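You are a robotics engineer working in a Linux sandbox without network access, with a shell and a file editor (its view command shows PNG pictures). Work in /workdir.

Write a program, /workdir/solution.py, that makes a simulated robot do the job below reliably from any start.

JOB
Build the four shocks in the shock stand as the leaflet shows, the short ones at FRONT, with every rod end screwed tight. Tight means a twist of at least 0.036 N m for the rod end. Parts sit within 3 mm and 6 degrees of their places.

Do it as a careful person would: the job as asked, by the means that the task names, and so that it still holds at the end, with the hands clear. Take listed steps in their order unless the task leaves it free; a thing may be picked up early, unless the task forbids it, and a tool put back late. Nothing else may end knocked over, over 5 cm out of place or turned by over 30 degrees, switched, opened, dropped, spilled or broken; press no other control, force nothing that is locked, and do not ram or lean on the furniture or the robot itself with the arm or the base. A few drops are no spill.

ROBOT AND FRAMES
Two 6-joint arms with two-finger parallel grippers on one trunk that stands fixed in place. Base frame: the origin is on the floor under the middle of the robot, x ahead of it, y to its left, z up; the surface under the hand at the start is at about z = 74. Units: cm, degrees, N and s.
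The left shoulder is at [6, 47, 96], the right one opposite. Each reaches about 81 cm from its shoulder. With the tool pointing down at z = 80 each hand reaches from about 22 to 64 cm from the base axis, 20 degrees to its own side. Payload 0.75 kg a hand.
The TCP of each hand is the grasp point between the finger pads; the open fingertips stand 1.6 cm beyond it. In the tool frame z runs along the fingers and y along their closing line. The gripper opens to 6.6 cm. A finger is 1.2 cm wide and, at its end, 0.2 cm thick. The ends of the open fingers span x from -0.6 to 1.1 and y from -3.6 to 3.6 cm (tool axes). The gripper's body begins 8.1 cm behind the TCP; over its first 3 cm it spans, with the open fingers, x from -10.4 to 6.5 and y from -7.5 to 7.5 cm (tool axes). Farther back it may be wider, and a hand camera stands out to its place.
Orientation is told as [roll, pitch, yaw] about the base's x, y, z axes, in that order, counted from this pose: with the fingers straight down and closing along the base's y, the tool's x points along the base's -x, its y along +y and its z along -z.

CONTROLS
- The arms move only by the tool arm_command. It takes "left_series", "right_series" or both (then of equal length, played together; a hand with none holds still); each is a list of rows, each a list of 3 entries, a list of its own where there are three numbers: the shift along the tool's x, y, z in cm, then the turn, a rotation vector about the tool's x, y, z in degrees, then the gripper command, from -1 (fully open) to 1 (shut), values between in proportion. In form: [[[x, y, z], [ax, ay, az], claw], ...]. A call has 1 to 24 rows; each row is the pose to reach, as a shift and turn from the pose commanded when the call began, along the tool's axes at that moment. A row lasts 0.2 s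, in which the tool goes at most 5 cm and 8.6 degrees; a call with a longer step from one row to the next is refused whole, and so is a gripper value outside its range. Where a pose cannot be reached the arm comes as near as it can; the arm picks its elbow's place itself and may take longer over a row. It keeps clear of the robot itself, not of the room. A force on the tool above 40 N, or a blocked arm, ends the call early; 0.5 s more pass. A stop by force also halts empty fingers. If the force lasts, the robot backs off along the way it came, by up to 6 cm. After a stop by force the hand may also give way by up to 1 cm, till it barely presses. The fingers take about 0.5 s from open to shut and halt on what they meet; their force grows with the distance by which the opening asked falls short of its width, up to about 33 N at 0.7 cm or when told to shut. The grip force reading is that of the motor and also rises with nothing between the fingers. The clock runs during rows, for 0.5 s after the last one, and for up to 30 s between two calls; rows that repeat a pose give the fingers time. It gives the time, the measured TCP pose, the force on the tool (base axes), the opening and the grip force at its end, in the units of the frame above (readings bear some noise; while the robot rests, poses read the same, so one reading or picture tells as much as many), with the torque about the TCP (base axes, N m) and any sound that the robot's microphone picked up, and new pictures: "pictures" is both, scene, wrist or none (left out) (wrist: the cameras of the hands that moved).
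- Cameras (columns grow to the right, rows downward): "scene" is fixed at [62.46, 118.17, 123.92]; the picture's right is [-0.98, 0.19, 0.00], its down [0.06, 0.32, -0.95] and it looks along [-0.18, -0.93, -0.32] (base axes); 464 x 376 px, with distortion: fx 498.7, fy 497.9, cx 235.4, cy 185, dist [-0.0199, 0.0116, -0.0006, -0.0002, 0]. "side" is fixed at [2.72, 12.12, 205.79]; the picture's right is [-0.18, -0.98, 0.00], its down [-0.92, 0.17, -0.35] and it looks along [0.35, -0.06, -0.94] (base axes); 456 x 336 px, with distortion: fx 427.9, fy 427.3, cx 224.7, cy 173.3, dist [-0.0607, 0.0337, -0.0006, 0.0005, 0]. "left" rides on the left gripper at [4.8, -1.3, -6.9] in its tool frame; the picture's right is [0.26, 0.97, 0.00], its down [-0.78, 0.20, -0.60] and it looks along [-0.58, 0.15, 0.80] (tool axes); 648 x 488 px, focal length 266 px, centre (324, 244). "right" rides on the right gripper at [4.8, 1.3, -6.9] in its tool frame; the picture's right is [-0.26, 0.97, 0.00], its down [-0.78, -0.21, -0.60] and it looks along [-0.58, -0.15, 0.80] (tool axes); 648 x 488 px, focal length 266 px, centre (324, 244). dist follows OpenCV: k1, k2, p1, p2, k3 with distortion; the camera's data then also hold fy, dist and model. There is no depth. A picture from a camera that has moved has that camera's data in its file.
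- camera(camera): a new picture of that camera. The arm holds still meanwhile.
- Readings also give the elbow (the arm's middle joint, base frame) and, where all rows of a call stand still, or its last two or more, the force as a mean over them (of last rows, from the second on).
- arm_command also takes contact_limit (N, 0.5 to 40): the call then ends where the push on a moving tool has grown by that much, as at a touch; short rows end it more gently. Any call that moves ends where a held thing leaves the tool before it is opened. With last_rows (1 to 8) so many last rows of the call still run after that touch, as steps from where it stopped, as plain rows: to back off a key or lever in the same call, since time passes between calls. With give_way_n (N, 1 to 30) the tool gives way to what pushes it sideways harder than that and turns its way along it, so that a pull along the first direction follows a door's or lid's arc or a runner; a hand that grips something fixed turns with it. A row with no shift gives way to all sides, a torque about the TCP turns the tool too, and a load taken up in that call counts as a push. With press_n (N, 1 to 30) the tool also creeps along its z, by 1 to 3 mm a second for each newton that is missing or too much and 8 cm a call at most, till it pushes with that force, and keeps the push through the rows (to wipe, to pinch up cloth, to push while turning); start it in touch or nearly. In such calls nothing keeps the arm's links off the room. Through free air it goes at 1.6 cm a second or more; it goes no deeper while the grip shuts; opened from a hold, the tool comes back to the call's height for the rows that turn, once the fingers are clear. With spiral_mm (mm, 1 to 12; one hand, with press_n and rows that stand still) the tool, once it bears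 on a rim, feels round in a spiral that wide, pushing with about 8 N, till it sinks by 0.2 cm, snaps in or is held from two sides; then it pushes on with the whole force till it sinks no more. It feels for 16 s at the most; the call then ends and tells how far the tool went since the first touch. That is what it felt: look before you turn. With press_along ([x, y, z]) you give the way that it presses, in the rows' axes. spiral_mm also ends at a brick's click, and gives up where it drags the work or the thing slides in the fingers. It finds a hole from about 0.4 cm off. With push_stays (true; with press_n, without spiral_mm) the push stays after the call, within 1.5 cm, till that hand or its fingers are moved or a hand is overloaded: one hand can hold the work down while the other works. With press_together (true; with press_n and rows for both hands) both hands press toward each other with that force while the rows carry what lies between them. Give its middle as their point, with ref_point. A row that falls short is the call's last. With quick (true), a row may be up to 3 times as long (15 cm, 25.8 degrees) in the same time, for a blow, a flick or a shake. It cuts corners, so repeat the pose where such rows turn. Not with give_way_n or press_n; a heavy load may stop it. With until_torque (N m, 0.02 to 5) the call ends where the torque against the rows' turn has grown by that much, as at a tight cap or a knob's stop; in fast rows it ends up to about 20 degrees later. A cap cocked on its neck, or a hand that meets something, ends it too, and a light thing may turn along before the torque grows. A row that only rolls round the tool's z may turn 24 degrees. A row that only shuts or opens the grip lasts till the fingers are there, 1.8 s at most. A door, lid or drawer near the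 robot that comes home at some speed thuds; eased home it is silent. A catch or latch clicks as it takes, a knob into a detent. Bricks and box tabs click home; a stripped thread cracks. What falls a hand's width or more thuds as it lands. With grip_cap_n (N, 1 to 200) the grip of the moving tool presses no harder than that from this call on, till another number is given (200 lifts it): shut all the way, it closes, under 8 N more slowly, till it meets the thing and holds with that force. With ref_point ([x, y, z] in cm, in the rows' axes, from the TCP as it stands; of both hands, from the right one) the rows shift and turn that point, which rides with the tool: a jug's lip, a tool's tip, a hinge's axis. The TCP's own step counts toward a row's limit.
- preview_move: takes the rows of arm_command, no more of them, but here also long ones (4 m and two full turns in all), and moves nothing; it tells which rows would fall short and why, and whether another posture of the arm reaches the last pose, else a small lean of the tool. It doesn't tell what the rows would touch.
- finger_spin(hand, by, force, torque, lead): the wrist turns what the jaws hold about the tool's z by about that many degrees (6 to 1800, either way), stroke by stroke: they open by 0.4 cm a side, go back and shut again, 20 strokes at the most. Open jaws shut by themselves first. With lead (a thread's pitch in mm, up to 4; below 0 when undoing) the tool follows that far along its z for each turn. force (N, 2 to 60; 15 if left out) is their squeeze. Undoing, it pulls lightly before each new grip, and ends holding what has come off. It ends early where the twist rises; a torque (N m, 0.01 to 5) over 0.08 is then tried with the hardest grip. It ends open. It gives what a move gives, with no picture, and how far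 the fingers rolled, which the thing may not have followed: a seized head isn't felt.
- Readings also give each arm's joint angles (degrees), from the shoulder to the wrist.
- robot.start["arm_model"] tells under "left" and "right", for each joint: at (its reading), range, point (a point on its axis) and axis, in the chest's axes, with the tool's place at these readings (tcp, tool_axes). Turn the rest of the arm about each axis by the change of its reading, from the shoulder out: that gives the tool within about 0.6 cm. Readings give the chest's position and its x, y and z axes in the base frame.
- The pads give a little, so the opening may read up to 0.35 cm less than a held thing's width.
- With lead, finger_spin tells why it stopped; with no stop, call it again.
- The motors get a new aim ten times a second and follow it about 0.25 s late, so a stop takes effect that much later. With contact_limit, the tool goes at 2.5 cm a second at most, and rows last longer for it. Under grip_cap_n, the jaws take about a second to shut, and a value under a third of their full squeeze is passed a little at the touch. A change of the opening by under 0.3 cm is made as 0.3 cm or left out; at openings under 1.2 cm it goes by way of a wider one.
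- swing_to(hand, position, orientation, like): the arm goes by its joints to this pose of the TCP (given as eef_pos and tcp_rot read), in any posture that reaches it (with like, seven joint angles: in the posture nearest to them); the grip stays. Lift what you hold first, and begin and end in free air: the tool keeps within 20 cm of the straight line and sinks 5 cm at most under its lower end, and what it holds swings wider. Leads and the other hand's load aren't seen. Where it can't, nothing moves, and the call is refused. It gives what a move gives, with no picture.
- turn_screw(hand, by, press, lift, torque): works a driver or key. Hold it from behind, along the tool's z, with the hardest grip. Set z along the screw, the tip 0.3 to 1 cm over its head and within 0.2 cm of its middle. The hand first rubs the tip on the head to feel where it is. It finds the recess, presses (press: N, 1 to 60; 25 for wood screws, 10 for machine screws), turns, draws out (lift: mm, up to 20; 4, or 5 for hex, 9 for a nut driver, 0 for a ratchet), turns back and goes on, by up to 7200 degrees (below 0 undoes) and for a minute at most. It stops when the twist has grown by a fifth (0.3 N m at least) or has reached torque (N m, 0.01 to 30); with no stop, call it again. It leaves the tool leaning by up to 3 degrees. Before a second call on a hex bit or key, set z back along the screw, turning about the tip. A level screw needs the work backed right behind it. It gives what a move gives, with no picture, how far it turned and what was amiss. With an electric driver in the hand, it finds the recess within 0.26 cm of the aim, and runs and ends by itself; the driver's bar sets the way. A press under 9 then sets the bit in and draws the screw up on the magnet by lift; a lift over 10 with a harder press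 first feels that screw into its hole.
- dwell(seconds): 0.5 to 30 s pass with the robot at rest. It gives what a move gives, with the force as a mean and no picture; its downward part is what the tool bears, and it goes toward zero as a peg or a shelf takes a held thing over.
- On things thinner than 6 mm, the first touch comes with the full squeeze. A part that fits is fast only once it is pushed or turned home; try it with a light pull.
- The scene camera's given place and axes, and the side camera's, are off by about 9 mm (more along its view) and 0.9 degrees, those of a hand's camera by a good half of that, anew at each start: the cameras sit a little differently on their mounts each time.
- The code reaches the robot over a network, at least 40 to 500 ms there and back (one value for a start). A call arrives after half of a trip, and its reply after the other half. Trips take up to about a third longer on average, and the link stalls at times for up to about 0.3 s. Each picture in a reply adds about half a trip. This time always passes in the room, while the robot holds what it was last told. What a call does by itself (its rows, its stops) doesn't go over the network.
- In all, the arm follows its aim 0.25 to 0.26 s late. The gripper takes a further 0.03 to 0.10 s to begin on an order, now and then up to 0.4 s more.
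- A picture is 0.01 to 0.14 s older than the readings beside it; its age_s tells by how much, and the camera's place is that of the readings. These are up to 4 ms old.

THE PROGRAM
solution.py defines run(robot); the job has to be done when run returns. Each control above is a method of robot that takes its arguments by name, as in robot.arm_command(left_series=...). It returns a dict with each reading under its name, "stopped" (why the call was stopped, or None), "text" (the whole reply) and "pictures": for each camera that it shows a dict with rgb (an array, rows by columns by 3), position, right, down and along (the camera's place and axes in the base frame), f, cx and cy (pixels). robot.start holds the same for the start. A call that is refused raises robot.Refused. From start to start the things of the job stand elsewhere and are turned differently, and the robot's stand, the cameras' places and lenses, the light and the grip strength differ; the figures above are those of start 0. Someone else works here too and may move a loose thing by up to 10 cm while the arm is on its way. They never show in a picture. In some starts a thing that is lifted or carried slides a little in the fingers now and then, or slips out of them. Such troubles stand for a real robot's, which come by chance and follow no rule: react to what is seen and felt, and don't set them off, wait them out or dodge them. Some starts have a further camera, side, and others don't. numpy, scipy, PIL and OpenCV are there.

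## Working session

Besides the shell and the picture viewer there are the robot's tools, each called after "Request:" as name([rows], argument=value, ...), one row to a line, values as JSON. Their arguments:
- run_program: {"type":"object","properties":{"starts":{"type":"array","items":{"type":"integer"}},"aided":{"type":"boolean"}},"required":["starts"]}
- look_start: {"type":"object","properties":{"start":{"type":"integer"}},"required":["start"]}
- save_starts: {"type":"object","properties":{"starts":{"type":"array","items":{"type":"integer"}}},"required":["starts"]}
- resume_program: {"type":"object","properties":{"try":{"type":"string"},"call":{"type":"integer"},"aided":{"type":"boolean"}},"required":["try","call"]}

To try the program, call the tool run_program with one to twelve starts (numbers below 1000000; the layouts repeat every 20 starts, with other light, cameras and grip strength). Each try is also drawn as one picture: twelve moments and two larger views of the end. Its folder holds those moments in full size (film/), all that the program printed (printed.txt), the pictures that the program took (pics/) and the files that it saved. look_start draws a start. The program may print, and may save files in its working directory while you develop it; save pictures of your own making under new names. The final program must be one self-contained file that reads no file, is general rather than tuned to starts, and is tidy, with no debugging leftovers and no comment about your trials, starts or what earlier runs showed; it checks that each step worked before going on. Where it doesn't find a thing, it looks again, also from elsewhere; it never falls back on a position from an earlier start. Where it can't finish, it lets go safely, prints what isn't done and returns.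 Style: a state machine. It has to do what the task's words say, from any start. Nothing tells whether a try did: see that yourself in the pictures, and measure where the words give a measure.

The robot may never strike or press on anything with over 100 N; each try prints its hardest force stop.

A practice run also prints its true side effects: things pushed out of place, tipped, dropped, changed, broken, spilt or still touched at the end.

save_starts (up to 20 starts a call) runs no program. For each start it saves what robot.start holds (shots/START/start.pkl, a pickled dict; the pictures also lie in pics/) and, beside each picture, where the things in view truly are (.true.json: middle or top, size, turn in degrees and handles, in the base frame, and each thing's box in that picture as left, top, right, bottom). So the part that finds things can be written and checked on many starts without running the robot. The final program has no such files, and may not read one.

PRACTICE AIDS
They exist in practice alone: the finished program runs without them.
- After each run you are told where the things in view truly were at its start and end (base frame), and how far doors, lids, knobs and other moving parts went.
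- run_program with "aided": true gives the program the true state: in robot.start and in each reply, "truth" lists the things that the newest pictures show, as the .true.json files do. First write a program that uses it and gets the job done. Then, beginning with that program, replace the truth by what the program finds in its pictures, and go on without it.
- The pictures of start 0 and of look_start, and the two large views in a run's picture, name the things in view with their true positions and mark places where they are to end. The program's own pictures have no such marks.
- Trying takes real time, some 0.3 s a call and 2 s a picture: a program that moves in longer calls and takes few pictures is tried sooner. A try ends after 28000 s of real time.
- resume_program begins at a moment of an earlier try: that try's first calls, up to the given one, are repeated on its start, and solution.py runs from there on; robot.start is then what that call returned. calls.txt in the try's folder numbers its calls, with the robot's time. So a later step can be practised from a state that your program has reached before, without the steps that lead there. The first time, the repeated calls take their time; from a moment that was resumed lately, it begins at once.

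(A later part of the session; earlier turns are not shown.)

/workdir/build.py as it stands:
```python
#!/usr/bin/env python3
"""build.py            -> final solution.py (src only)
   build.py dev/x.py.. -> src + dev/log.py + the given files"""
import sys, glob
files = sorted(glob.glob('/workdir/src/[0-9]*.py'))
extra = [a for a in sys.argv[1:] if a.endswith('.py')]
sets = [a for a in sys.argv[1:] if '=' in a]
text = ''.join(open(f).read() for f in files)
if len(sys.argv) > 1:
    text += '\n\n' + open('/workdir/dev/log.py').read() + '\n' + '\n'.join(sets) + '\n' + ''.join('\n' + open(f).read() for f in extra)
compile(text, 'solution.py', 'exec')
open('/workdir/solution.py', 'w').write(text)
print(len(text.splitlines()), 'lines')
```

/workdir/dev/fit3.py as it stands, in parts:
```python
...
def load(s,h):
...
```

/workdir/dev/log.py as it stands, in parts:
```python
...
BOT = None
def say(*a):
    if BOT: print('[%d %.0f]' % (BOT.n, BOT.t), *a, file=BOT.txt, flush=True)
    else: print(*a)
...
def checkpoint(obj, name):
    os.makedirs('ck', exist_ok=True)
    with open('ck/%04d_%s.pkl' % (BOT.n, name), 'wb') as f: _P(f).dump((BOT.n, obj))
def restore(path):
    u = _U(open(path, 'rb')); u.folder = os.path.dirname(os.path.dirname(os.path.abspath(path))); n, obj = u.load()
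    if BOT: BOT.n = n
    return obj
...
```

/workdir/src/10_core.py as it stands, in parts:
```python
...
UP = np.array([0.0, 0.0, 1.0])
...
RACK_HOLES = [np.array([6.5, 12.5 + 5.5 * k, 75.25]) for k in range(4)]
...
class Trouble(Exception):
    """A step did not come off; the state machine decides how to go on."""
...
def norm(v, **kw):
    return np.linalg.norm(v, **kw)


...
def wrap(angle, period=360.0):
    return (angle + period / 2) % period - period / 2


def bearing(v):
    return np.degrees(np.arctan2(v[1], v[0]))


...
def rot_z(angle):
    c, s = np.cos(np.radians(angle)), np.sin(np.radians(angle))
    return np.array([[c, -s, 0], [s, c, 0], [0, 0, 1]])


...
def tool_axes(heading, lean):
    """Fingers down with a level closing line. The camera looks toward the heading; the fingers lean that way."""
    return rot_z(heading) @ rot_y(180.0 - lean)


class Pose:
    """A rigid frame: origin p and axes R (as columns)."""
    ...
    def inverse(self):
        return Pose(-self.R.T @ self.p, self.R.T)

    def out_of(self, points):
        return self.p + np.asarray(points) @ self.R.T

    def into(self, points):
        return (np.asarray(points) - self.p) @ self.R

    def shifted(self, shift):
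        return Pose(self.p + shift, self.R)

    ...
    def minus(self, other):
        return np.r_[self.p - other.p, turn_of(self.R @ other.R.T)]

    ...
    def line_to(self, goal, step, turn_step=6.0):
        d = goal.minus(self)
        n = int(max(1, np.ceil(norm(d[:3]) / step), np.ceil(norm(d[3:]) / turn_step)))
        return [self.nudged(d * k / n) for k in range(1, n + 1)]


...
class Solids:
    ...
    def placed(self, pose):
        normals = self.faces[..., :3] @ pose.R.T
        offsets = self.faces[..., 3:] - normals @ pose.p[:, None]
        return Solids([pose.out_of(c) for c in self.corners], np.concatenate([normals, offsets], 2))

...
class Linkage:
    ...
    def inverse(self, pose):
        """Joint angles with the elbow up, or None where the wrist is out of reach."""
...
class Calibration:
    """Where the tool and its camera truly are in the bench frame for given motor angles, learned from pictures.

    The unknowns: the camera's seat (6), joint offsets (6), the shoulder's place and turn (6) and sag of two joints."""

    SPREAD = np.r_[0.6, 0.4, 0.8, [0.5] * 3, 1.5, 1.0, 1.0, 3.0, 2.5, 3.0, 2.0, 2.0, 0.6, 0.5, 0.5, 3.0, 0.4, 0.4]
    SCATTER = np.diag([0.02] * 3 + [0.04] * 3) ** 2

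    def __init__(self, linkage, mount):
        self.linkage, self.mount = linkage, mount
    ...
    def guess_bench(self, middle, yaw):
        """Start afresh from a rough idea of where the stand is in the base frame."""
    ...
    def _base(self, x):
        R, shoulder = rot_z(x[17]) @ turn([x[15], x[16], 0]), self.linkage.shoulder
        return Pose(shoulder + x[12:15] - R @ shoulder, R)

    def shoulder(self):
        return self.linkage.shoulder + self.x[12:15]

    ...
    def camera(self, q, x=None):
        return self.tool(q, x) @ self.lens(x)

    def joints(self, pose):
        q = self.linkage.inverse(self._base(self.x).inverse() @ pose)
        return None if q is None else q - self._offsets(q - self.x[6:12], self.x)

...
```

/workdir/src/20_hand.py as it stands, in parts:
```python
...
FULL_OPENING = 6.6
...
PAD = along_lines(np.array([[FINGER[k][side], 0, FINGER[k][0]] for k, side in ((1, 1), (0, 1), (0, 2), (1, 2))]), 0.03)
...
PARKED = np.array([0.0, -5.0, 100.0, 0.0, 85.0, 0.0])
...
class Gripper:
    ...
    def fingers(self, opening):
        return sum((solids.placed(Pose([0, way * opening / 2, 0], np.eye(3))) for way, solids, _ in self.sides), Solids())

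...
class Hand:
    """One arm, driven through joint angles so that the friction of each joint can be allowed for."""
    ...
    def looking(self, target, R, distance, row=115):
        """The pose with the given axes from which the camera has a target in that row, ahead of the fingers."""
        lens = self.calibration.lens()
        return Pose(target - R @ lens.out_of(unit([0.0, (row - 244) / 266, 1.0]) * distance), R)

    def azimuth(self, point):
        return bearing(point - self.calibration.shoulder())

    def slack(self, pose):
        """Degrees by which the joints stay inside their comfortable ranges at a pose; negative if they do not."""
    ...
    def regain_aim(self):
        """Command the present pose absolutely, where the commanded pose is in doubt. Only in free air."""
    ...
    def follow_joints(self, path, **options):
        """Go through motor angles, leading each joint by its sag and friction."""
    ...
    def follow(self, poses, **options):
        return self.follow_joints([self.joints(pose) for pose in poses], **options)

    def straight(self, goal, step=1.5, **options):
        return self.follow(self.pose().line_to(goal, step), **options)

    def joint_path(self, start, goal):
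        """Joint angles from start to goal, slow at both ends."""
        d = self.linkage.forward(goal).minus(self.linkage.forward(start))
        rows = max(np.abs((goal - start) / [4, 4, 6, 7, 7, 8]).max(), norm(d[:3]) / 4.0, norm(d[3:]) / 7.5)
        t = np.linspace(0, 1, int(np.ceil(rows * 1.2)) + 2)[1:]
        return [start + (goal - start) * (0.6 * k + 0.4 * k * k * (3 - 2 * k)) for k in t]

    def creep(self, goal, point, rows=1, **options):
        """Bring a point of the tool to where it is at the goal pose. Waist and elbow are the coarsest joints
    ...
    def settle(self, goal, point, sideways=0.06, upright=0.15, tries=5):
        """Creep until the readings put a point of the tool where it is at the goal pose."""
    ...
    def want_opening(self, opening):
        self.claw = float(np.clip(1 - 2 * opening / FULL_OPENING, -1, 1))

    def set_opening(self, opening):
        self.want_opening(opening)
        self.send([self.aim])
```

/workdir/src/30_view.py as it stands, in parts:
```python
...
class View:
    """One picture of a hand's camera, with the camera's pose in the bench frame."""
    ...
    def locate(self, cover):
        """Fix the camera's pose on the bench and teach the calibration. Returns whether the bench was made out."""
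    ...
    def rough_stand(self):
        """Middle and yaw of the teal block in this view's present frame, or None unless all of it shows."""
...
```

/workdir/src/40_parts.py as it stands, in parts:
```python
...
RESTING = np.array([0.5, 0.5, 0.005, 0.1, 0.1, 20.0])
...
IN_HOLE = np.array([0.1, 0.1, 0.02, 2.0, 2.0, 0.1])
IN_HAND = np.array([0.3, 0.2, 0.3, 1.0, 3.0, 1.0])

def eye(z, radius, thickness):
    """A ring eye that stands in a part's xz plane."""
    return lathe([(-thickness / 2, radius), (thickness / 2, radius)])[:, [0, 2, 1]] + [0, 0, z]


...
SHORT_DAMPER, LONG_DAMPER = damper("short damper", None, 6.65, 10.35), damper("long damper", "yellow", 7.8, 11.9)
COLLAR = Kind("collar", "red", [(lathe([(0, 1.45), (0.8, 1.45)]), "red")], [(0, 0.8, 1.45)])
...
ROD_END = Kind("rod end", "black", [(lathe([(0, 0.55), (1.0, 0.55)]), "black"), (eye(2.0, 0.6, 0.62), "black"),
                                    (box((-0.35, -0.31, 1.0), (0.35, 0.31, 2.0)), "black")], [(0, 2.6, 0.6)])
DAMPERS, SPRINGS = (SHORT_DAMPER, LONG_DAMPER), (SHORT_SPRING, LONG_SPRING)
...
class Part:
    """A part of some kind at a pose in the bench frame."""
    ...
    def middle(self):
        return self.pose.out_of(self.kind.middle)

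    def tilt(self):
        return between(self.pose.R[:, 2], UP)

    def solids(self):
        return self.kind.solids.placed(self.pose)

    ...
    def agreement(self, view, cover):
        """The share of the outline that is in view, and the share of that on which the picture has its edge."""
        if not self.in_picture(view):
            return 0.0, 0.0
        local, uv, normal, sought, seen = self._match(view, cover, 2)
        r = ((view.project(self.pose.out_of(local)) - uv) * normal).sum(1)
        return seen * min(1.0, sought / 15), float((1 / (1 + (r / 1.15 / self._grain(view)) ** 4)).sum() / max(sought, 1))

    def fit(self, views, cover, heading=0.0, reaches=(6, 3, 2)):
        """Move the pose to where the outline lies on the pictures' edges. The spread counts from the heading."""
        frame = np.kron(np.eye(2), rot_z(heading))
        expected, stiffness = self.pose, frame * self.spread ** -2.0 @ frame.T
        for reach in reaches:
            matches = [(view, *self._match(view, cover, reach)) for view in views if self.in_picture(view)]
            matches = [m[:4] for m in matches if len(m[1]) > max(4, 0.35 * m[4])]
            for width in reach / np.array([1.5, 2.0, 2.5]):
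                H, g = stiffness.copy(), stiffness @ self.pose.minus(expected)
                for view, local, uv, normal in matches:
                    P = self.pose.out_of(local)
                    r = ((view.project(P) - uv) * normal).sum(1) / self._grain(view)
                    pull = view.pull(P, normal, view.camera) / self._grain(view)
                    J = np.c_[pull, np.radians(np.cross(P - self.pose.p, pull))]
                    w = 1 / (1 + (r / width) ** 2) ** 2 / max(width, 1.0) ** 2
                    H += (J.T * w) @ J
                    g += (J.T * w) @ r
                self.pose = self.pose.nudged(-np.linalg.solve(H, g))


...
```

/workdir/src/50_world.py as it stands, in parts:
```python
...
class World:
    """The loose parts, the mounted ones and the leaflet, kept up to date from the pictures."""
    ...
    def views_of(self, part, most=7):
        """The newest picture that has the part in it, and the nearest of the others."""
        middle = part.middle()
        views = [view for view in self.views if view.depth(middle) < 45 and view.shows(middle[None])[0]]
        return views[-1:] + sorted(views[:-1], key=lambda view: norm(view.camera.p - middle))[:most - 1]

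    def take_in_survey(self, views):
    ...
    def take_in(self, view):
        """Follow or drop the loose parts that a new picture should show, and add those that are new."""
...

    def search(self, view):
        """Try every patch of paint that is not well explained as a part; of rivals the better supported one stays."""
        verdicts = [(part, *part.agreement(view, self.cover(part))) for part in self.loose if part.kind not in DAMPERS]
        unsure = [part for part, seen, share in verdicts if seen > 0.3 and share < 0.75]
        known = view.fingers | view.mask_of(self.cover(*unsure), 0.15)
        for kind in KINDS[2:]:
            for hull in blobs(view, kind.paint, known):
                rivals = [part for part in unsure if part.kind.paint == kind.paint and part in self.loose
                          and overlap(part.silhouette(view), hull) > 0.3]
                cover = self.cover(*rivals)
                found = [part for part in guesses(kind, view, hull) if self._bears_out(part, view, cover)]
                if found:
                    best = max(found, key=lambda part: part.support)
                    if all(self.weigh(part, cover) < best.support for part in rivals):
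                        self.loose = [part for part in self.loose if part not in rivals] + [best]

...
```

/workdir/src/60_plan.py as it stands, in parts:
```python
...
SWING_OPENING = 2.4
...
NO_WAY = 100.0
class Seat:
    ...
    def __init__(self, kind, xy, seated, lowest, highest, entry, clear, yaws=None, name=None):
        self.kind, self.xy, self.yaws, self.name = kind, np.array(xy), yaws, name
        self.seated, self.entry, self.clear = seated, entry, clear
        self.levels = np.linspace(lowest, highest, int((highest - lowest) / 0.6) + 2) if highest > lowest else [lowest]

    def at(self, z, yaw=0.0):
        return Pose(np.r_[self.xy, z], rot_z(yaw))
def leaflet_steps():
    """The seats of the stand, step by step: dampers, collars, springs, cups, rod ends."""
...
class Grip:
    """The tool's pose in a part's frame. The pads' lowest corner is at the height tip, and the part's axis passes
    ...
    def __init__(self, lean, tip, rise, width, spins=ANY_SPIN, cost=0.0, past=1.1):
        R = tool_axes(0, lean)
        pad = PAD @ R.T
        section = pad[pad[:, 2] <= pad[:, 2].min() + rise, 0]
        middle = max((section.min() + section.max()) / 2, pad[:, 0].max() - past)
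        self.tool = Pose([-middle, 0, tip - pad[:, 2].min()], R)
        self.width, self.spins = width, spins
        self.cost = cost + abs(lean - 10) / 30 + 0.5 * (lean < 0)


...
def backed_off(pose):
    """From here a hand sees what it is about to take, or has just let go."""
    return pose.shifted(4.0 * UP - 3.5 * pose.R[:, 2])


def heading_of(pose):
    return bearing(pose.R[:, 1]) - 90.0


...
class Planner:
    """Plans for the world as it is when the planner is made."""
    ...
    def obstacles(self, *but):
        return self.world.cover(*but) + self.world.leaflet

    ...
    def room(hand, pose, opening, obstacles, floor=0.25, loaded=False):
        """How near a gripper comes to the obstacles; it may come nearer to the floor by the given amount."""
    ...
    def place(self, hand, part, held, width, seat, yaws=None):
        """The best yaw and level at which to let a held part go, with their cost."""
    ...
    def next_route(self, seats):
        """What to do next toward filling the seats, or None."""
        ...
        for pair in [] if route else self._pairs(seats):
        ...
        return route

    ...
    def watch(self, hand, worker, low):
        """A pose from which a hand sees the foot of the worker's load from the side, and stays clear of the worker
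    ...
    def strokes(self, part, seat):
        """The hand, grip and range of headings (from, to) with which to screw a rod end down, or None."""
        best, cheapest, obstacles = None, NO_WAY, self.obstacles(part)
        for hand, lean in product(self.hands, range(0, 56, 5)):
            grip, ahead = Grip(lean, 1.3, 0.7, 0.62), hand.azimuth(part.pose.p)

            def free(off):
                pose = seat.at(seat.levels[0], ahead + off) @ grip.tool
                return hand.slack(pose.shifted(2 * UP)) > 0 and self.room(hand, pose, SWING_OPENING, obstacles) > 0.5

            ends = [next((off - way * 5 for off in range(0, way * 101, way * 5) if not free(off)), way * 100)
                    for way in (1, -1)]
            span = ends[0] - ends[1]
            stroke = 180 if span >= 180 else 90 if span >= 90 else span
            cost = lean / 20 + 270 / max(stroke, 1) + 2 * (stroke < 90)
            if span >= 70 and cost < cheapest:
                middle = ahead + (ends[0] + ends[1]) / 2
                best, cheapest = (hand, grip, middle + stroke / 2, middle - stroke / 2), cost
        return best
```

```bash
cd /workdir && cat > src/70_job.py <<'E'


# ---------------------------------------------------------------------------------------------------------------------
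# The job
# ---------------------------------------------------------------------------------------------------------------------

# Where to look for the stand, in the base frame, with y toward the hand's own side.
STAND_SEARCH = [(45, 10), (45, -10), (45, 30), (30, 10), (58, 15), (30, 35)]
# Looks over the bench: x, y toward the hand's own side, lean, heading off the arm's plane, roll.
SURVEY = [(-2, 0, 10, 0, 0), (-10, 6, 0, 0, 50), (2, 2, 35, -25, 0), (-12, 8, 15, 0, -60), (-2, 8, 30, 30, 20),
          (-12, 20, 10, 0, 110), (-16, 24, 0, 0, 0), (-12, 36, 5, 0, 40), (2, 24, 10, 0, 0), (6, 34, 15, 0, -30)]
SEARCH_GRID = [(x, y) for x in (-24, -8, 8) for y in (-46, -28, -9, 9, 28, 46)]
# Offsets in x, y and yaw for one try after another at getting a part in.
SEEK = [(0, 0, 0), (0, 0, 0), (0.08, 0, 8), (-0.08, 0, -8), (0, 0.08, -14), (0, -0.08, 14), (0.1, 0.08, -4),
        (-0.1, -0.08, 4), (-0.1, 0.08, 20), (0.1, -0.08, -20)]
SEAT_TORQUE = 0.12
MOST_TURNS = 9
MOST_SETBACKS = 40


class Job:
    """The state machine: each state is a method that returns the next state, or None at the end."""

    def __init__(self, robot):
        self.robot = robot
        self.hands = [Hand(robot, "left"), Hand(robot, "right")]
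        self.world, self.steps = World(), leaflet_steps()
        self.filled, self.tight = {}, set()
        self.route = self.yaw = self.level = self.missed_at = None
        self.outlooks, self.searches, self.tries, self.setbacks = [], 0, 0, 0

    def run(self, state):
        while state:
            try:
                state = self.finish() if self.setbacks > MOST_SETBACKS else state()
            except (Trouble, self.robot.Refused) as trouble:
                self.setback(trouble)
                state = self.recover

    def setback(self, reason):
        print("Setback:", reason)
        self.setbacks += 1

    # Moving and looking

    def planner(self):
        return Planner(self.world, self.hands)

    def other(self, hand):
        return self.hands[hand is self.hands[0]]

    def travel(self, hand, goal, *later):
        """Take a hand to a pose. The other hand is parked if it is in the way there or at the later poses."""
        other, planner = self.other(hand), self.planner()
        hand.regain_aim()
        crowded = min(planner.room(hand, pose, FULL_OPENING, other.solids(), 50.0, True) for pose in (goal, *later)) < 2.5
        path = None if crowded and not other.load else planner.path(hand, goal, other.solids())
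        if path is None and not other.parked and not other.load:
            self.park(other)
            path = planner.path(hand, goal, other.solids())
        if path is None:
            raise Trouble("the %s hand has no free way" % hand.side)
        hand.follow_joints(path)

    def park(self, hand):
        if not hand.parked:
            hand.regain_aim()
            path = self.planner().path(hand, hand.calibration.tool(PARKED), self.other(hand).solids())
            if path is None:
                raise Trouble("the %s hand has no free way back" % hand.side)
            hand.follow_joints(path)
            hand.parked = True

    def look(self, hand):
        other = self.other(hand)
        picture = self.robot.camera(camera=hand.side)["pictures"][hand.side]
        view = View(hand, picture, other.gripper.solids(round(other.opening, 1)).placed(other.pose()))
        view.locate(sum((h.load.kind.solids.placed(h.pose() @ h.held) for h in self.hands if h.load), self.world.cover()))
        return view

    @staticmethod
    def outlook(hand, x, y, lean, heading=0.0, roll=0.0, distance=30.0, lowest=95.0):
        """A high pose from which a hand sees a place, leaning as little more than asked as reach allows; or None."""
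        target = np.array([x, y, 76.0])
        for more in range(0, 50, 4):
            R = tool_axes(hand.azimuth(target) + heading, lean + more) @ rot_z(roll)
            short = lowest - hand.looking(target, R, distance).p[2]
            pose = hand.looking(target, R, distance + 1.3 * max(short, 0.0))
            if hand.slack(pose) > 0:
                return pose
        return None

    # States

    def find_stand(self):
        """Fix the bench frame; until then the hands only move high above the table."""
        self.world.loose = [Part(LONG_DAMPER, Pose(hole, np.eye(3))) for hole in RACK_HOLES]
        for hand, side in zip(self.hands[::-1], (-1, 1)):
            other = self.other(hand)
            other.regain_aim()
            other.follow_joints(other.joint_path(other.q, PARKED))
            other.parked = True
            for target in [None] + STAND_SEARCH:
                pose = target and self.outlook(hand, target[0], side * target[1], 15, 20 * side, distance=36, lowest=99)
                if pose:
                    hand.regain_aim()
                    hand.follow_joints(hand.joint_path(hand.q, hand.joints(pose)))
                if self._makes_out_stand(hand):
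                    other.calibration.guess_bench(*hand.calibration.stand())
                    return self.survey
        self.setback("the shock stand was not found")
        return None

    def _makes_out_stand(self, hand):
        picture = self.robot.camera(camera=hand.side)["pictures"][hand.side]
        rough = View(hand, picture).rough_stand()
        for flip in (0, 180) if rough else ():
            hand.calibration.guess_bench(rough[0], rough[1] + flip)
            if View(hand, picture).locate(self.world.cover()):
                return True
        hand.calibration.guess_bench(np.zeros(2), 0.0)
        return False

    def survey(self):
        """Each hand looks over its half of the bench, which also calibrates its arm."""
        views = []
        for hand in sorted(self.hands, key=lambda hand: hand.parked):
            self.park(self.other(hand))
            side = np.sign(hand.calibration.shoulder()[1])
            for x, y, lean, heading, roll in SURVEY:
                pose = self.outlook(hand, x, side * y, lean, side * heading, side * roll)
                if pose:
                    self.travel(hand, pose)
                    views.append(self.look(hand))
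        self.world.take_in_survey([view for view in views if view.located])
        return self.choose

    def choose(self):
        """The next part of the leaflet's first unfinished step."""
        if any(seat in self.filled and seat not in self.tight for seat in self.steps[-1]):
            return self.tighten
        for step in self.steps:
            seats = [seat for seat in step if seat not in self.filled]
            if seats:
                self.route, self.tries = self.planner().next_route(seats), 0
                return self.approach if self.route else self.search
        return self.finish

    def search(self):
        """Take another look, first where a part went missing, then all over the table."""
        if not self.outlooks:
            self.searches += 1
            if self.searches > 3:
                return self.finish
            near = [] if self.missed_at is None else [tuple(self.missed_at[:2])] * 2
            grid = sorted(SEARCH_GRID, key=lambda xy: norm(np.subtract(xy, near[0] if near else 0)))
            self.outlooks = [(xy, 70 * ((self.searches + k) % 3 - 1)) for k, xy in enumerate(near + grid)]
        xy, roll = self.outlooks.pop(0)
        hand = min(self.hands, key=lambda hand: norm(hand.calibration.shoulder()[:2] - xy))
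        pose = self.outlook(hand, *xy, 5, roll=roll, distance=25, lowest=92) or self.outlook(hand, *xy, 5)
        if pose:
            hand.want_opening(FULL_OPENING)
            self.travel(hand, pose)
            self.world.take_in(self.look(hand))
        return self.choose

    def approach(self):
        """Hover by the part and see exactly where it is now."""
        route = self.route
        hand, part, planned = route.hand, route.part, route.pose
        hand.want_opening(route.opening)
        self.travel(hand, backed_off(planned), planned)
        view = self.look(hand)
        self.world.take_in(view)
        if part not in self.world.loose or not self.world.examine(part, view):
            self.setback("a %s is not where it was" % part.kind.name)
            part.failures += 1
            self.missed_at = part.middle()
            return self.choose
        _, route.pose, route.opening = self.planner().pick(hand, part, route.grip, heading_of(planned))
        if route.pose is None:
            self.setback("a %s cannot be taken as planned" % part.kind.name)
            return self.choose
        change = route.pose.minus(planned)
        if norm(change[:3]) < 2.5 and norm(change[3:]) < 25:
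            return self.pick
        self.setbacks += 0.2
        return self.approach

    def pick(self):
        route = self.route
        hand, part = route.hand, route.part
        point, above = route.grip.tool.into(UP * route.grip.tip), route.pose.shifted(0.9 * UP)
        hand.want_opening(route.opening)
        hand.follow(hand.pose().line_to(route.pose.shifted(3.2 * UP), 1.5) + route.pose.shifted(3.2 * UP).line_to(above, 0.8))
        hand.settle(above, point, sideways=0.1, upright=0.3, tries=3)
        hand.settle(route.pose, point, sideways=0.15, upright=0.1, tries=3)
        hand.set_opening(0.0)
        held = hand.pose().inverse() @ part.pose
        held.p[1] -= held.out_of(UP * route.grip.tip)[1]
        if not self._grips(hand):
            self.setback("the fingers missed a %s" % part.kind.name)
            part.failures += 1
            self._let_go(hand, route.opening, 4.0)
            return self.choose
        self.world.loose.remove(part)
        hand.load, hand.held = part, held
        self.outlooks, self.searches = [], 0
        hand.straight(hand.pose().shifted(3.0 * UP), 0.8)
        return self.carry

    def _grips(self, hand):
        width = self.route.grip.width
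        return 0.7 * width - 0.28 < hand.opening < width + 0.3

    def _let_go(self, hand, opening, rise):
        hand.load = None
        hand.set_opening(opening)
        hand.straight(self.planner().raised(hand, hand.pose(), hand.pose().p[2] + rise), 1.0)

    def carry(self):
        """Bring the part over its seat, and see with both cameras how it sits in the fingers."""
        route = self.route
        hand, seat, part, observer = route.hand, route.seat, route.hand.load, self.other(route.hand)
        measured = False
        for _ in range(4):
            planner = self.planner()
            yaws = seat.yaws or (self.tries or measured) and [self.yaw]
            if seat.yaws and not (self.tries or measured):
                yaws = None
            _, yaw, level = planner.place(hand, part, hand.held, route.grip.width, seat, yaws)
            if yaw is None and not seat.yaws:
                _, yaw, level = planner.place(hand, part, hand.held, route.grip.width, seat)
            if yaw is None:
                return self.put_aside
            self.yaw, self.level, tool = yaw, level, hand.held.inverse()
            hover, low = seat.at(seat.clear, yaw) @ tool, seat.at(level, yaw) @ tool
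            change = hover.minus(hand.pose())
            if measured and norm(change[:3]) < 1.2 and norm(change[3:]) < 7:
                break
            if measured or self.tries:
                hand.straight(hover, 1.0)
            else:
                self.travel(hand, hover, low)
            views = [self.look(hand)]
            post = planner.watch(observer, hand, low)
            if post:
                observer.want_opening(FULL_OPENING)
                if norm(post.minus(observer.pose())) > 0.01:
                    self.travel(observer, post)
                views.append(self.look(observer))
            measured = self._grips(hand) and self._measure_load(hand, views)
            if not measured:
                return self.lose
        return self.insert

    def _measure_load(self, hand, views):
        kind, tool, cover = hand.load.kind, hand.pose(), self.world.cover()
        expected, spread = tool @ hand.held, IN_HAND * [1, 1, 1, 1, 1, 15 if kind in DAMPERS else 1]
        trials = [(Part(kind, Pose(expected.p, expected.R @ rot_z(spin)), spread), spin)
                  for spin in (range(-45, 46, 15) if kind in DAMPERS else [0])]
        for part, spin in trials:
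            part.fit(views, cover, heading_of(tool))
            part.support = part.borne_out(views, cover) - (spin / 45) ** 2 * 0.01
        best = max((part for part, _ in trials), key=lambda part: part.support)
        hand.held = tool.inverse() @ best.pose
        return best.support > 0.3

    def insert(self):
        """Lower the part in short pushes for as long as the readings show it going in."""
        hand, seat = self.route.hand, self.route.seat
        dx, dy, spin = SEEK[self.tries]
        tool, foot = hand.held.inverse(), hand.held.p

        def at(z):
            return seat.at(z, self.yaw + spin * bool(seat.yaws)).shifted([dx, dy, 0]) @ tool

        def height():
            return hand.pose().out_of(foot)[2]

        above = at(seat.entry + 0.45)
        if norm(above.minus(hand.pose()) * [1, 1, 1, 0.3, 0.3, 0.3]) > 1.3:
            hand.straight(above, 0.8)
        hand.settle(above, foot, sideways=seat.play, upright=0.25)
        z = seat.entry
        while z > self.level + 0.2:
            hand.creep(at(max(z - 1.3, self.level - seat.push)), foot, rows=4)
            if height() > max(z - 0.25, self.level + 0.2):
                break
            z = height()
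        else:
            return self.release
        self.tries += 1
        hand.straight(at(seat.clear), 0.8)
        if self.tries < len(SEEK):
            return self.carry
        self.setback("a %s will not go in" % seat.kind.name)
        return self.put_aside

    def release(self):
        hand, seat = self.route.hand, self.route.seat
        tip = hand.pose().out_of(PAD)[:, 2].min()
        self._let_go(hand, self.route.grip.width + 1.0, max(2.5, seat.clear - tip))
        return self.check

    def check(self):
        """See whether the part sits where it should."""
        seat, part = self.route.seat, self.route.part
        views, cover = [self.look(hand) for hand in self.hands if not hand.parked], self.world.cover()
        trials = [Part(seat.kind, seat.at(z, self.yaw), ON_SEAT) for z in np.arange(seat.seated, seat.entry + 0.3, 0.5)]
        for trial in trials:
            trial.fit(views, cover)
            trial.support = trial.borne_out(views, cover) - 0.01 * (trial.pose.p[2] - seat.seated)
        best = max(trials, key=lambda trial: trial.support)
        self.best = best
        if best.support < 0.3:
            self.setback("a %s did not stay in its place" % seat.kind.name)
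            self.missed_at = best.middle()
        elif seat.name is None:
            part.pose, part.spread, part.support = best.pose, IN_HOLE if seat.kind in DAMPERS else RESTING, 2.0
            part.failures += 0.3
            self.world.loose.append(part)
        else:
            part.pose = seat.at(seat.seated, self.yaw)
            self.world.mounted.append(part)
            self.filled[seat] = part
        return self.choose

    def put_aside(self):
        """Stand the part somewhere free, to be taken again with another grip."""
        route, planner = self.route, self.planner()
        hand = route.hand
        route.part.failures += 1
        rests = [rest for rest in planner.rests(hand.load) if norm(rest.xy - route.seat.xy) > 0.1]
        for rest in sorted(rests, key=lambda rest: norm(rest.xy - hand.pose().p[:2])):
            if planner.place(hand, hand.load, hand.held, route.grip.width, rest)[1] is not None:
                route.seat, self.tries = rest, 0
                return self.carry
        raise Trouble("there is no place to put a %s down" % hand.load.kind.name)

    def lose(self):
        hand = self.route.hand
        self.setback("a %s slipped from the fingers" % hand.load.kind.name)
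        self.missed_at = hand.pose().p
        hand.load = None
        hand.set_opening(FULL_OPENING / 2)
        return self.choose

    def tighten(self):
        """Screw a rod end down in strokes about its axis, until it has twice stopped the hand."""
        seat = next(seat for seat in self.steps[-1] if seat in self.filled and seat not in self.tight)
        part = self.filled[seat]
        plan = self.planner().strokes(part, seat)
        if plan is None:
            raise Trouble("no hand can turn " + seat.name)
        hand, grip, first, last = plan
        point, turned, stops = grip.tool.into(UP * grip.tip), 0.0, 0

        def at(heading, dz=0.0):
            return seat.at(max(seat.seated, seat.levels[0] - turned / 360 * 0.07) + dz, heading) @ grip.tool

        def swing(start, end, dz=0.0, **options):
            headings = np.linspace(start, end, int(abs(end - start) / 7.6) + 2)[1:]
            return hand.follow([at(heading, dz) for heading in headings], **options)

        heading = first - (first - bearing(part.pose.R[:, 0])) % 60
        hand.want_opening(SWING_OPENING)
        self.travel(hand, at(heading, 3.5), at(first), at((first + last) / 2), at(last))
        hand.straight(at(heading), 0.8)
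        while stops < 2 and turned < 360 * MOST_TURNS:
            if heading - last < 15:
                hand.want_opening(SWING_OPENING)
                swing(heading, heading + first - last)
                heading += first - last
            if hand.claw < 1:
                hand.settle(at(heading), point, sideways=0.15, upright=0.2, tries=2)
                hand.want_opening(0.0)
            stopped = swing(heading, last, -0.3, until_torque=SEAT_TORQUE)
            advance = wrap(heading - heading_of(hand.pose()) - 150) + 150
            heading, turned = heading - advance, turned + advance
            stops = (stops + 1 if advance < 25 else 1) if stopped else 0
        part.pose = seat.at(seat.seated, heading)
        self.turned = turned
        self._let_go(hand, SWING_OPENING + 0.6, 3.5)
        if stops < 2:
            raise Trouble(seat.name + " does not get tight")
        self.tight.add(seat)
        return self.choose

    def recover(self):
        """After a stop or a refusal, go on with what a hand still holds, or else lift the hands clear."""
        for hand in self.hands:
            if hand.load:
                self.tries = 0
                return self.carry if self._grips(hand) else self.lose
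        for hand in self.hands:
            if not hand.parked and hand.pose().p[2] < 92:
                self._let_go(hand, min(hand.opening + 1.0, FULL_OPENING), 4.0)
        return self.choose if self.world.views else self.survey

    def finish(self):
        for hand in self.hands:
            try:
                self.park(hand)
            except (Trouble, self.robot.Refused) as trouble:
                print("The %s hand stays where it is: %s" % (hand.side, trouble))
        undone = [seat.name + " is not in place" for step in self.steps for seat in step if seat not in self.filled]
        undone += [seat.name + " is not tight" for seat in self.steps[-1] if seat in self.filled and seat not in self.tight]
        print("Not done: " + "; ".join(undone) if undone else "All four shocks are built and their rod ends are tight.")


def run(robot):
    job = Job(robot)
    job.run(job.find_stand)
E
python3 - <<'E'
import re
def sub(f,a,b,n=1):
    s=open(f).read(); assert s.count(a)>=1,(f,a); open(f,'w').write(s.replace(a,b) if n==0 else s.replace(a,b,n))
sub('/workdir/src/10_core.py','''    def shoulder(self):
''','''    def stand(self):
        """The stand's middle and yaw in the base frame."""
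        bench = self._base(self.x).inverse()
        return bench.p[:2], bearing(bench.R[:, 0])

    def shoulder(self):
''')
sub('/workdir/src/40_parts.py','''IN_HAND = ''','''ON_SEAT = np.array([0.1, 0.1, 0.3, 1.5, 1.5, 5.0])
IN_HAND = ''')
sub('/workdir/src/40_parts.py','''    def fit(self, views''','''    def borne_out(self, views, cover):
        """The share of its outline in some pictures on which they have an edge."""
        seen, share = np.array([self.agreement(view, cover) for view in views]).T
        return seen @ share / (seen.sum() + 0.1)

    def fit(self, views''')
sub('/workdir/src/50_world.py','''    def search(self, view):''','''    def examine(self, part, view):
        """Fit a part to a close picture and to the older ones that agree. Returns whether it is there."""
        cover = self.cover(part)
        views = [view] + [old for old in self.views_of(part, 4) if old is not view and part.agreement(old, cover)[1] > 0.6]
        spins = range(0, 180, 30) if part.kind is ROD_END else [0]
        trials = [Part(part.kind, Pose(part.pose.p, part.pose.R @ rot_z(spin)), part.spread) for spin in spins]
        for trial in trials:
            trial.fit(views, cover)
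        part.pose = max(trials, key=lambda trial: trial.borne_out([view] * 2 + views, cover)).pose
        seen, share = part.agreement(view, cover)
        return seen > 0.15 and share > (0.5 if part.kind.paint else 0.3)

    def search(self, view):''')
f='/workdir/src/60_plan.py'
sub(f,'''        self.width, self.spins = width, spins
''','''        self.tip, self.width, self.spins = tip, width, spins
''')
sub(f,'_raised','raised',0)
sub(f,'''        self.seated, self.entry, self.clear = seated, entry, clear
''','''        self.seated, self.entry, self.clear = seated, entry, clear
        self.play = 0.15 if kind in SPRINGS + (COLLAR,) or name is None and kind not in DAMPERS else 0.06
        self.push = 0.5 if kind in DAMPERS + (ROD_END,) else 0.05
''')
sub(f,'Grip(lean, 1.3, 0.7, 0.62)','Grip(lean, 0.45, 0.55, 1.0)')
sub(f,'pose = seat.at(seat.levels[0], ahead + off) @ grip.tool','pose = seat.at(seat.seated, ahead + off) @ grip.tool')
sub(f,'''            stroke = 180 if span >= 180 else 90 if span >= 90 else span
            cost = lean / 20 + 270 / max(stroke, 1) + 2 * (stroke < 90)
            if span >= 70 and cost < cheapest:''','''            stroke = span // 60 * 60
            cost = lean / 20 + 270 / max(stroke, 1)
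            if stroke > 0 and cost < cheapest:''')
sub(f,'self.room(hand, pose, SWING_OPENING, obstacles) > 0.5','self.room(hand, pose, SWING_OPENING, obstacles) > 0.35')
sub(f,'''        best, cheapest, obstacles = None, NO_WAY, self.obstacles(part)''','''        best, cheapest, obstacles = None, NO_WAY, self.obstacles(part)''')
E
cat > dev/job.py <<'E'
# ---- dev wrappers for the job ----
STOP_AFTER = globals().get('STOP_AFTER', 99); RESUME = globals().get('RESUME')
def _wrap(cls, name, after):
    f = getattr(cls, name)
    def g(self, *a, **k):
        r = f(self, *a, **k); after(self, r, *a, **k); return r
    g.__name__ = name; setattr(cls, name, g)
def _fj(h, r, path, **k):
    t = h.calibration.tool(path[-1]); rp = h.reply
    say('   move', h.side[0], len(path), 'to', t.p, 'miss', h.pose().minus(t)[:3], 'dq', h.q - path[-1], 'F', rp[h.side + '_contact_force'], 'T', rp[h.side + '_torque'], 'op', h.opening, rp[h.side + '_finger_force'], rp.get('sound') or '')
    pickle.dump((BOT.n, h.side, path, h.q), open('moves.pkl', 'ab'))
_wrap(Hand, 'follow_joints', _fj)
_wrap(Hand, 'set_opening', lambda h, r, o: say('   opening', h.side[0], o, '->', h.opening, h.reply[h.side + '_finger_force'], h.reply.get('sound') or ''))
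_wrap(Hand, 'settle', lambda h, r, goal, point, **k: say('   settled', h.side[0], h.pose().out_of(point) - goal.out_of(point), h.pose().minus(goal)[3:]))
def _truth(job, near, r=3.5):
    T = BOT.truth or []; o = ORIGIN
    if o is None: return ''
    return ['%s %s y%s t%s' % (t['name'], np.array(t['centre']) - o, t.get('yaw'), t.get('tilt')) for t in T if norm((np.array(t['centre']) - o - near)[:2]) < r]
ORIGIN = None
VIEWS = []
def _look(job, v, hand):
    VIEWS.append(v); say('   look', hand.side[0], v.located, v.quality[0], '%.2f' % v.quality[1], v.camera.minus(hand.calibration.camera(v.q)))
_wrap(Job, 'look', _look)
def _ml(job, r, hand, views):
    p = Part(hand.load.kind, hand.pose() @ hand.held); nominal = job.route.grip.tool.inverse(); c = job.world.cover()
    say('   load', r, 'mid', p.middle(), 'yaw %.0f tilt %.1f' % (bearing(p.pose.R[:, 0]), p.tilt()), 'held-nominal', hand.held.minus(nominal), 'agree', np.array([p.agreement(v, c) for v in views]).ravel(), _truth(job, p.middle(), 1.5))
    checkpoint((p, views, c), 'load')
_wrap(Job, '_measure_load', _ml)
def _ex(w, r, part, view):
    say('   examine', r, part.kind.name, part.middle(), 'yaw %.0f tilt %.1f' % (bearing(part.pose.R[:, 0]), part.tilt()), np.array(part.agreement(view, w.cover(part))), _truth(None, part.middle(), 1.5))
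    checkpoint((part, [view], w.cover(part)), 'examine')
_wrap(World, 'examine', _ex)
_wrap(Job, 'setback', lambda j, r, reason: say('SETBACK', reason))
def _state(name):
    f = getattr(Job, name)
    def g(job):
        global ORIGIN
        say('==', name); t0 = time.process_time()
        if name in ('choose', 'tighten', 'insert', 'carry', 'pick', 'recover'): checkpoint((job, ORIGIN), name + '_')
        if name == 'choose' and (len(job.filled) >= STOP_AFTER): return job.finish
        r = f(job)
        if name == 'survey':
            for p in job.world.loose: say('   ', p.kind.name, p.middle(), 'tilt %.0f sup %.1f' % (p.tilt(), p.support))
            say('   leaflet', job.world.leaflet.corners[0][:2, :2].ravel())
        if name == 'choose' and r == job.approach:
            x = job.route; say('ROUTE', x.hand.side, x.part.kind.name, x.part.middle(), '->', x.seat.xy, x.seat.name, 'cost %.1f lean %.0f' % (x.cost, np.degrees(np.arctan2(-x.grip.tool.R[2, 0], -x.grip.tool.R[2, 2]))), 'cpu %.1f' % (time.process_time() - t0))
        if name == 'check':
            b = job.best; say('CHECK', b.kind.name, b.pose.p - job.route.seat.at(job.route.seat.seated).p, 'tilt %.1f sup %.2f' % (b.tilt(), b.support), 'tries', job.tries, _truth(job, b.middle(), 1.5))
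            checkpoint((b, VIEWS[-2:], job.world.cover(job.route.part)), 'check')
        if name == 'tighten': say('TIGHT turns %.2f' % (job.turned / 360))
        return r
    g.__name__ = name; setattr(Job, name, g)
for _n in 'find_stand survey choose search approach pick carry insert release check put_aside lose tighten recover finish'.split(): _state(_n)
def experiment(robot):
    global ORIGIN
    if RESUME:
        job, ORIGIN = restore(RESUME); job.run(getattr(job, RESUME.split('_', 2)[-1].split('_')[-2] if False else os.path.basename(RESUME)[5:-5]))
        return
    d = [t['centre'] for t in BOT.truth or [] if 'damper' in t['name']]
    if len(d) == 4: d = min(d, key=lambda c: c[1]); ORIGIN = np.array([d[0] - 6.5, d[1] - 12.5, 0])
    job = Job(robot); job.run(job.find_stand)
E
python3 build.py dev/job.py STOP_AFTER=4
```

```text
1961 lines
```

```bash
cd /workdir && (python3 -m pyflakes solution.py 2>&1 | head; python3 -c "
exec(open('solution.py').read())
print('ok')")
```

```text
python3.13: No module named pyflakes
ok
```

Request:
run_program(starts=[0,2], aided=true)

```text
start 0: the program ran to its end; ended at 1858 s after 818 calls; force stops 0; side effects: none; picture: runs/011_start0/film.png
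truly, at the start (base frame, cm): short damper middle [51.5, 16.2, 80.4], turned -90.0 degrees; spring collar middle [35.0, 35.7, 74.4], turned -95.0 degrees; short spring middle [57.3, -14.5, 77.0], turned 55.0 degrees; spring cup middle [33.5, 6.9, 75.3], turned -90.0 degrees; short damper middle [51.5, 27.2, 80.4], turned -65.0 degrees; spring collar middle [33.5, 20.4, 75.3], turned -90.0 degrees; short spring middle [37.5, -22.5, 77.9], turned 45.0 degrees; spring cup middle [30.0, 1.3, 75.3], turned 36.0 degrees; long damper middle [51.5, 10.7, 81.2], turned -110.0 degrees; spring collar middle [33.5, 14.6, 75.3], turned -90.0 degrees; long spring middle [38.8, -27.4, 78.7], turned 71.0 degrees; spring cup middle [39.6, -16.2, 75.3], turned 1.0 degrees; long damper middle [51.5, 21.7, 81.2], turned -80.0 degrees; spring collar middle [42.5, 39.4, 74.4], turned -126.0 degrees; long spring middle [46.7, -30.3, 78.7], turned -114.0 degrees; spring cup middle [42.7, -20.5, 75.3], turned -87.0 degrees
truly, at the end (base frame, cm): short damper middle [51.5, 16.2, 80.4], turned -90.0 degrees; spring collar middle [35.0, 35.7, 74.4], turned -95.0 degrees; short spring middle [57.3, -14.5, 77.0], turned 55.0 degrees; spring cup middle [33.5, 6.9, 75.3], turned -90.0 degrees; short damper middle [51.5, 27.2, 80.4], turned -65.0 degrees; spring collar middle [33.5, 20.4, 75.3], turned -90.0 degrees; short spring middle [37.5, -22.5, 77.9], turned 45.0 degrees; spring cup middle [30.0, 1.3, 75.3], turned 36.0 degrees; long damper middle [51.5, 10.7, 81.2], turned -110.0 degrees; spring collar middle [33.5, 14.6, 75.3], turned -90.0 degrees; long spring middle [38.8, -27.4, 78.7], turned 71.0 degrees; spring cup middle [39.6, -16.2, 75.3], turned 1.0 degrees; long damper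 middle [51.5, 21.7, 81.2], turned -80.0 degrees; spring collar middle [42.5, 39.4, 74.4], turned -126.0 degrees; long spring middle [46.7, -30.3, 78.7], turned -114.0 degrees; spring cup middle [42.7, -20.5, 75.3], turned -87.0 degrees
: the arm was blocked (upper arm on something outside); the commanded pose is now the measured one
Setback: the right arm stopped: stopped in row 10 (right hand): the arm was blocked (upper arm on something outside); the commanded pose is now the measured one
Setback: the right arm stopped: stopped in row 10 (right hand): the arm was blocked (upper arm on something outside); the commanded pose is now the measured one
Setback: the right arm stopped: stopped in row 10 (right hand): the arm was blocked (upper arm on something outside); the commanded pose is now the measured one
Setback: the right arm stopped: stopped in row 10 (right hand): the arm was blocked (upper arm on something outside); the commanded pose is now the measured one
Setback: the right arm stopped: stopped in row 10 (right hand): the arm was blocked (upper arm on something outside); the commanded pose is now the measured one
Setback: the right arm stopped: stopped in row 10 (right hand): the arm was blocked (upper arm on something outside); the commanded pose is now the measured one
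Setback: the right arm stopped: stopped in row 10 (right hand): the arm was blocked (upper arm on something outside); the commanded pose is now the measured one
Setback: the right arm stopped: stopped in row 9 (right hand): the arm was blocked; the commanded pose is now the measured one
Setback: the right arm stopped: stopped in row 10 (right hand): the arm was blocked (upper arm on something outside); the commanded pose is now the measured one
Setback: the right arm stopped: stopped in row 10 (right hand): the arm was blocked (upper arm on something outside); the commanded pose is now the measured one
Not done: the short damper of shock 1 is not in place; the short damper of shock 2 is not in place; the long damper of shock 3 is not in place; the long damper of shock 4 is not in place; the collar of shock 1 is not in place; the collar of shock 2 is not in place; the collar of shock 3 is not in place; the collar of shock 4 is not in place; the short spring of shock 1 is not in place; the short spring of shock 2 is not in place; the long spring of shock 3 is not in place; the long spring of shock 4 is not in place; the cup of shock 1 is not in place; the cup of shock 2 is not in place; the cup of shock 3 is not in place; the cup of shock 4 is not in place; the rod end of shock 1 is not in place; the rod end of shock 2 is not in place; the rod end of shock 3 is not in place; the rod end of shock 4 is not in place

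start 2: the program ran to its end; ended at 64 s after 30 calls; force stops 0; side effects: none; picture: runs/011_start2/film.png
truly, at the start (base frame, cm): short damper middle [56.5, -3.8, 80.4], turned -90.0 degrees; spring collar middle [38.5, 6.2, 75.3], turned -90.0 degrees; short spring middle [63.4, -17.9, 77.0], turned 170.0 degrees; spring cup middle [33.3, -23.3, 74.9], turned 78.0 degrees; short damper middle [56.5, 7.2, 80.4], turned -65.0 degrees; spring collar middle [33.7, -0.2, 75.2], turned 180.0 degrees; short spring middle [34.3, -34.1, 77.9], turned -13.0 degrees; spring cup middle [39.8, -28.0, 75.3], turned 66.0 degrees; long damper middle [56.5, -9.3, 81.2], turned -110.0 degrees; spring collar middle [38.5, -5.4, 75.3], turned -90.0 degrees; long spring middle [51.4, -53.2, 78.7], turned 178.0 degrees; spring cup middle [37.8, -11.7, 75.3], turned -128.0 degrees; long damper middle [56.5, 1.7, 81.2], turned -80.0 degrees; spring collar middle [46.0, 6.2, 75.3], turned -90.0 degrees; long spring middle [57.8, -53.2, 78.7], turned 88.0 degrees; spring cup middle [43.1, -39.8, 75.3], turned -41.0 degrees
truly, at the end (base frame, cm): short damper middle [56.5, -3.8, 80.4], turned -90.0 degrees; spring collar middle [38.5, 6.2, 75.3], turned -90.0 degrees; short spring middle [63.4, -17.9, 77.0], turned 170.0 degrees; spring cup middle [33.3, -23.3, 74.9], turned 78.0 degrees; short damper middle [56.5, 7.2, 80.4], turned -65.0 degrees; spring collar middle [33.7, -0.2, 75.2], turned 180.0 degrees; short spring middle [34.3, -34.1, 77.9], turned -13.0 degrees; spring cup middle [39.8, -28.0, 75.3], turned 66.0 degrees; long damper middle [56.5, -9.3, 81.2], turned -110.0 degrees; spring collar middle [38.5, -5.4, 75.3], turned -90.0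 degrees; long spring middle [51.4, -53.2, 78.7], turned 178.0 degrees; spring cup middle [37.8, -11.7, 75.3], turned -128.0 degrees; long damper middle [56.5, 1.7, 81.2], turned -80.0 degrees; spring collar middle [46.0, 6.2, 75.3], turned -90.0 degrees; long spring middle [57.8, -53.2, 78.7], turned 88.0 degrees; spring cup middle [43.1, -39.8, 75.3], turned -41.0 degrees
Setback: the shock stand was not found
```

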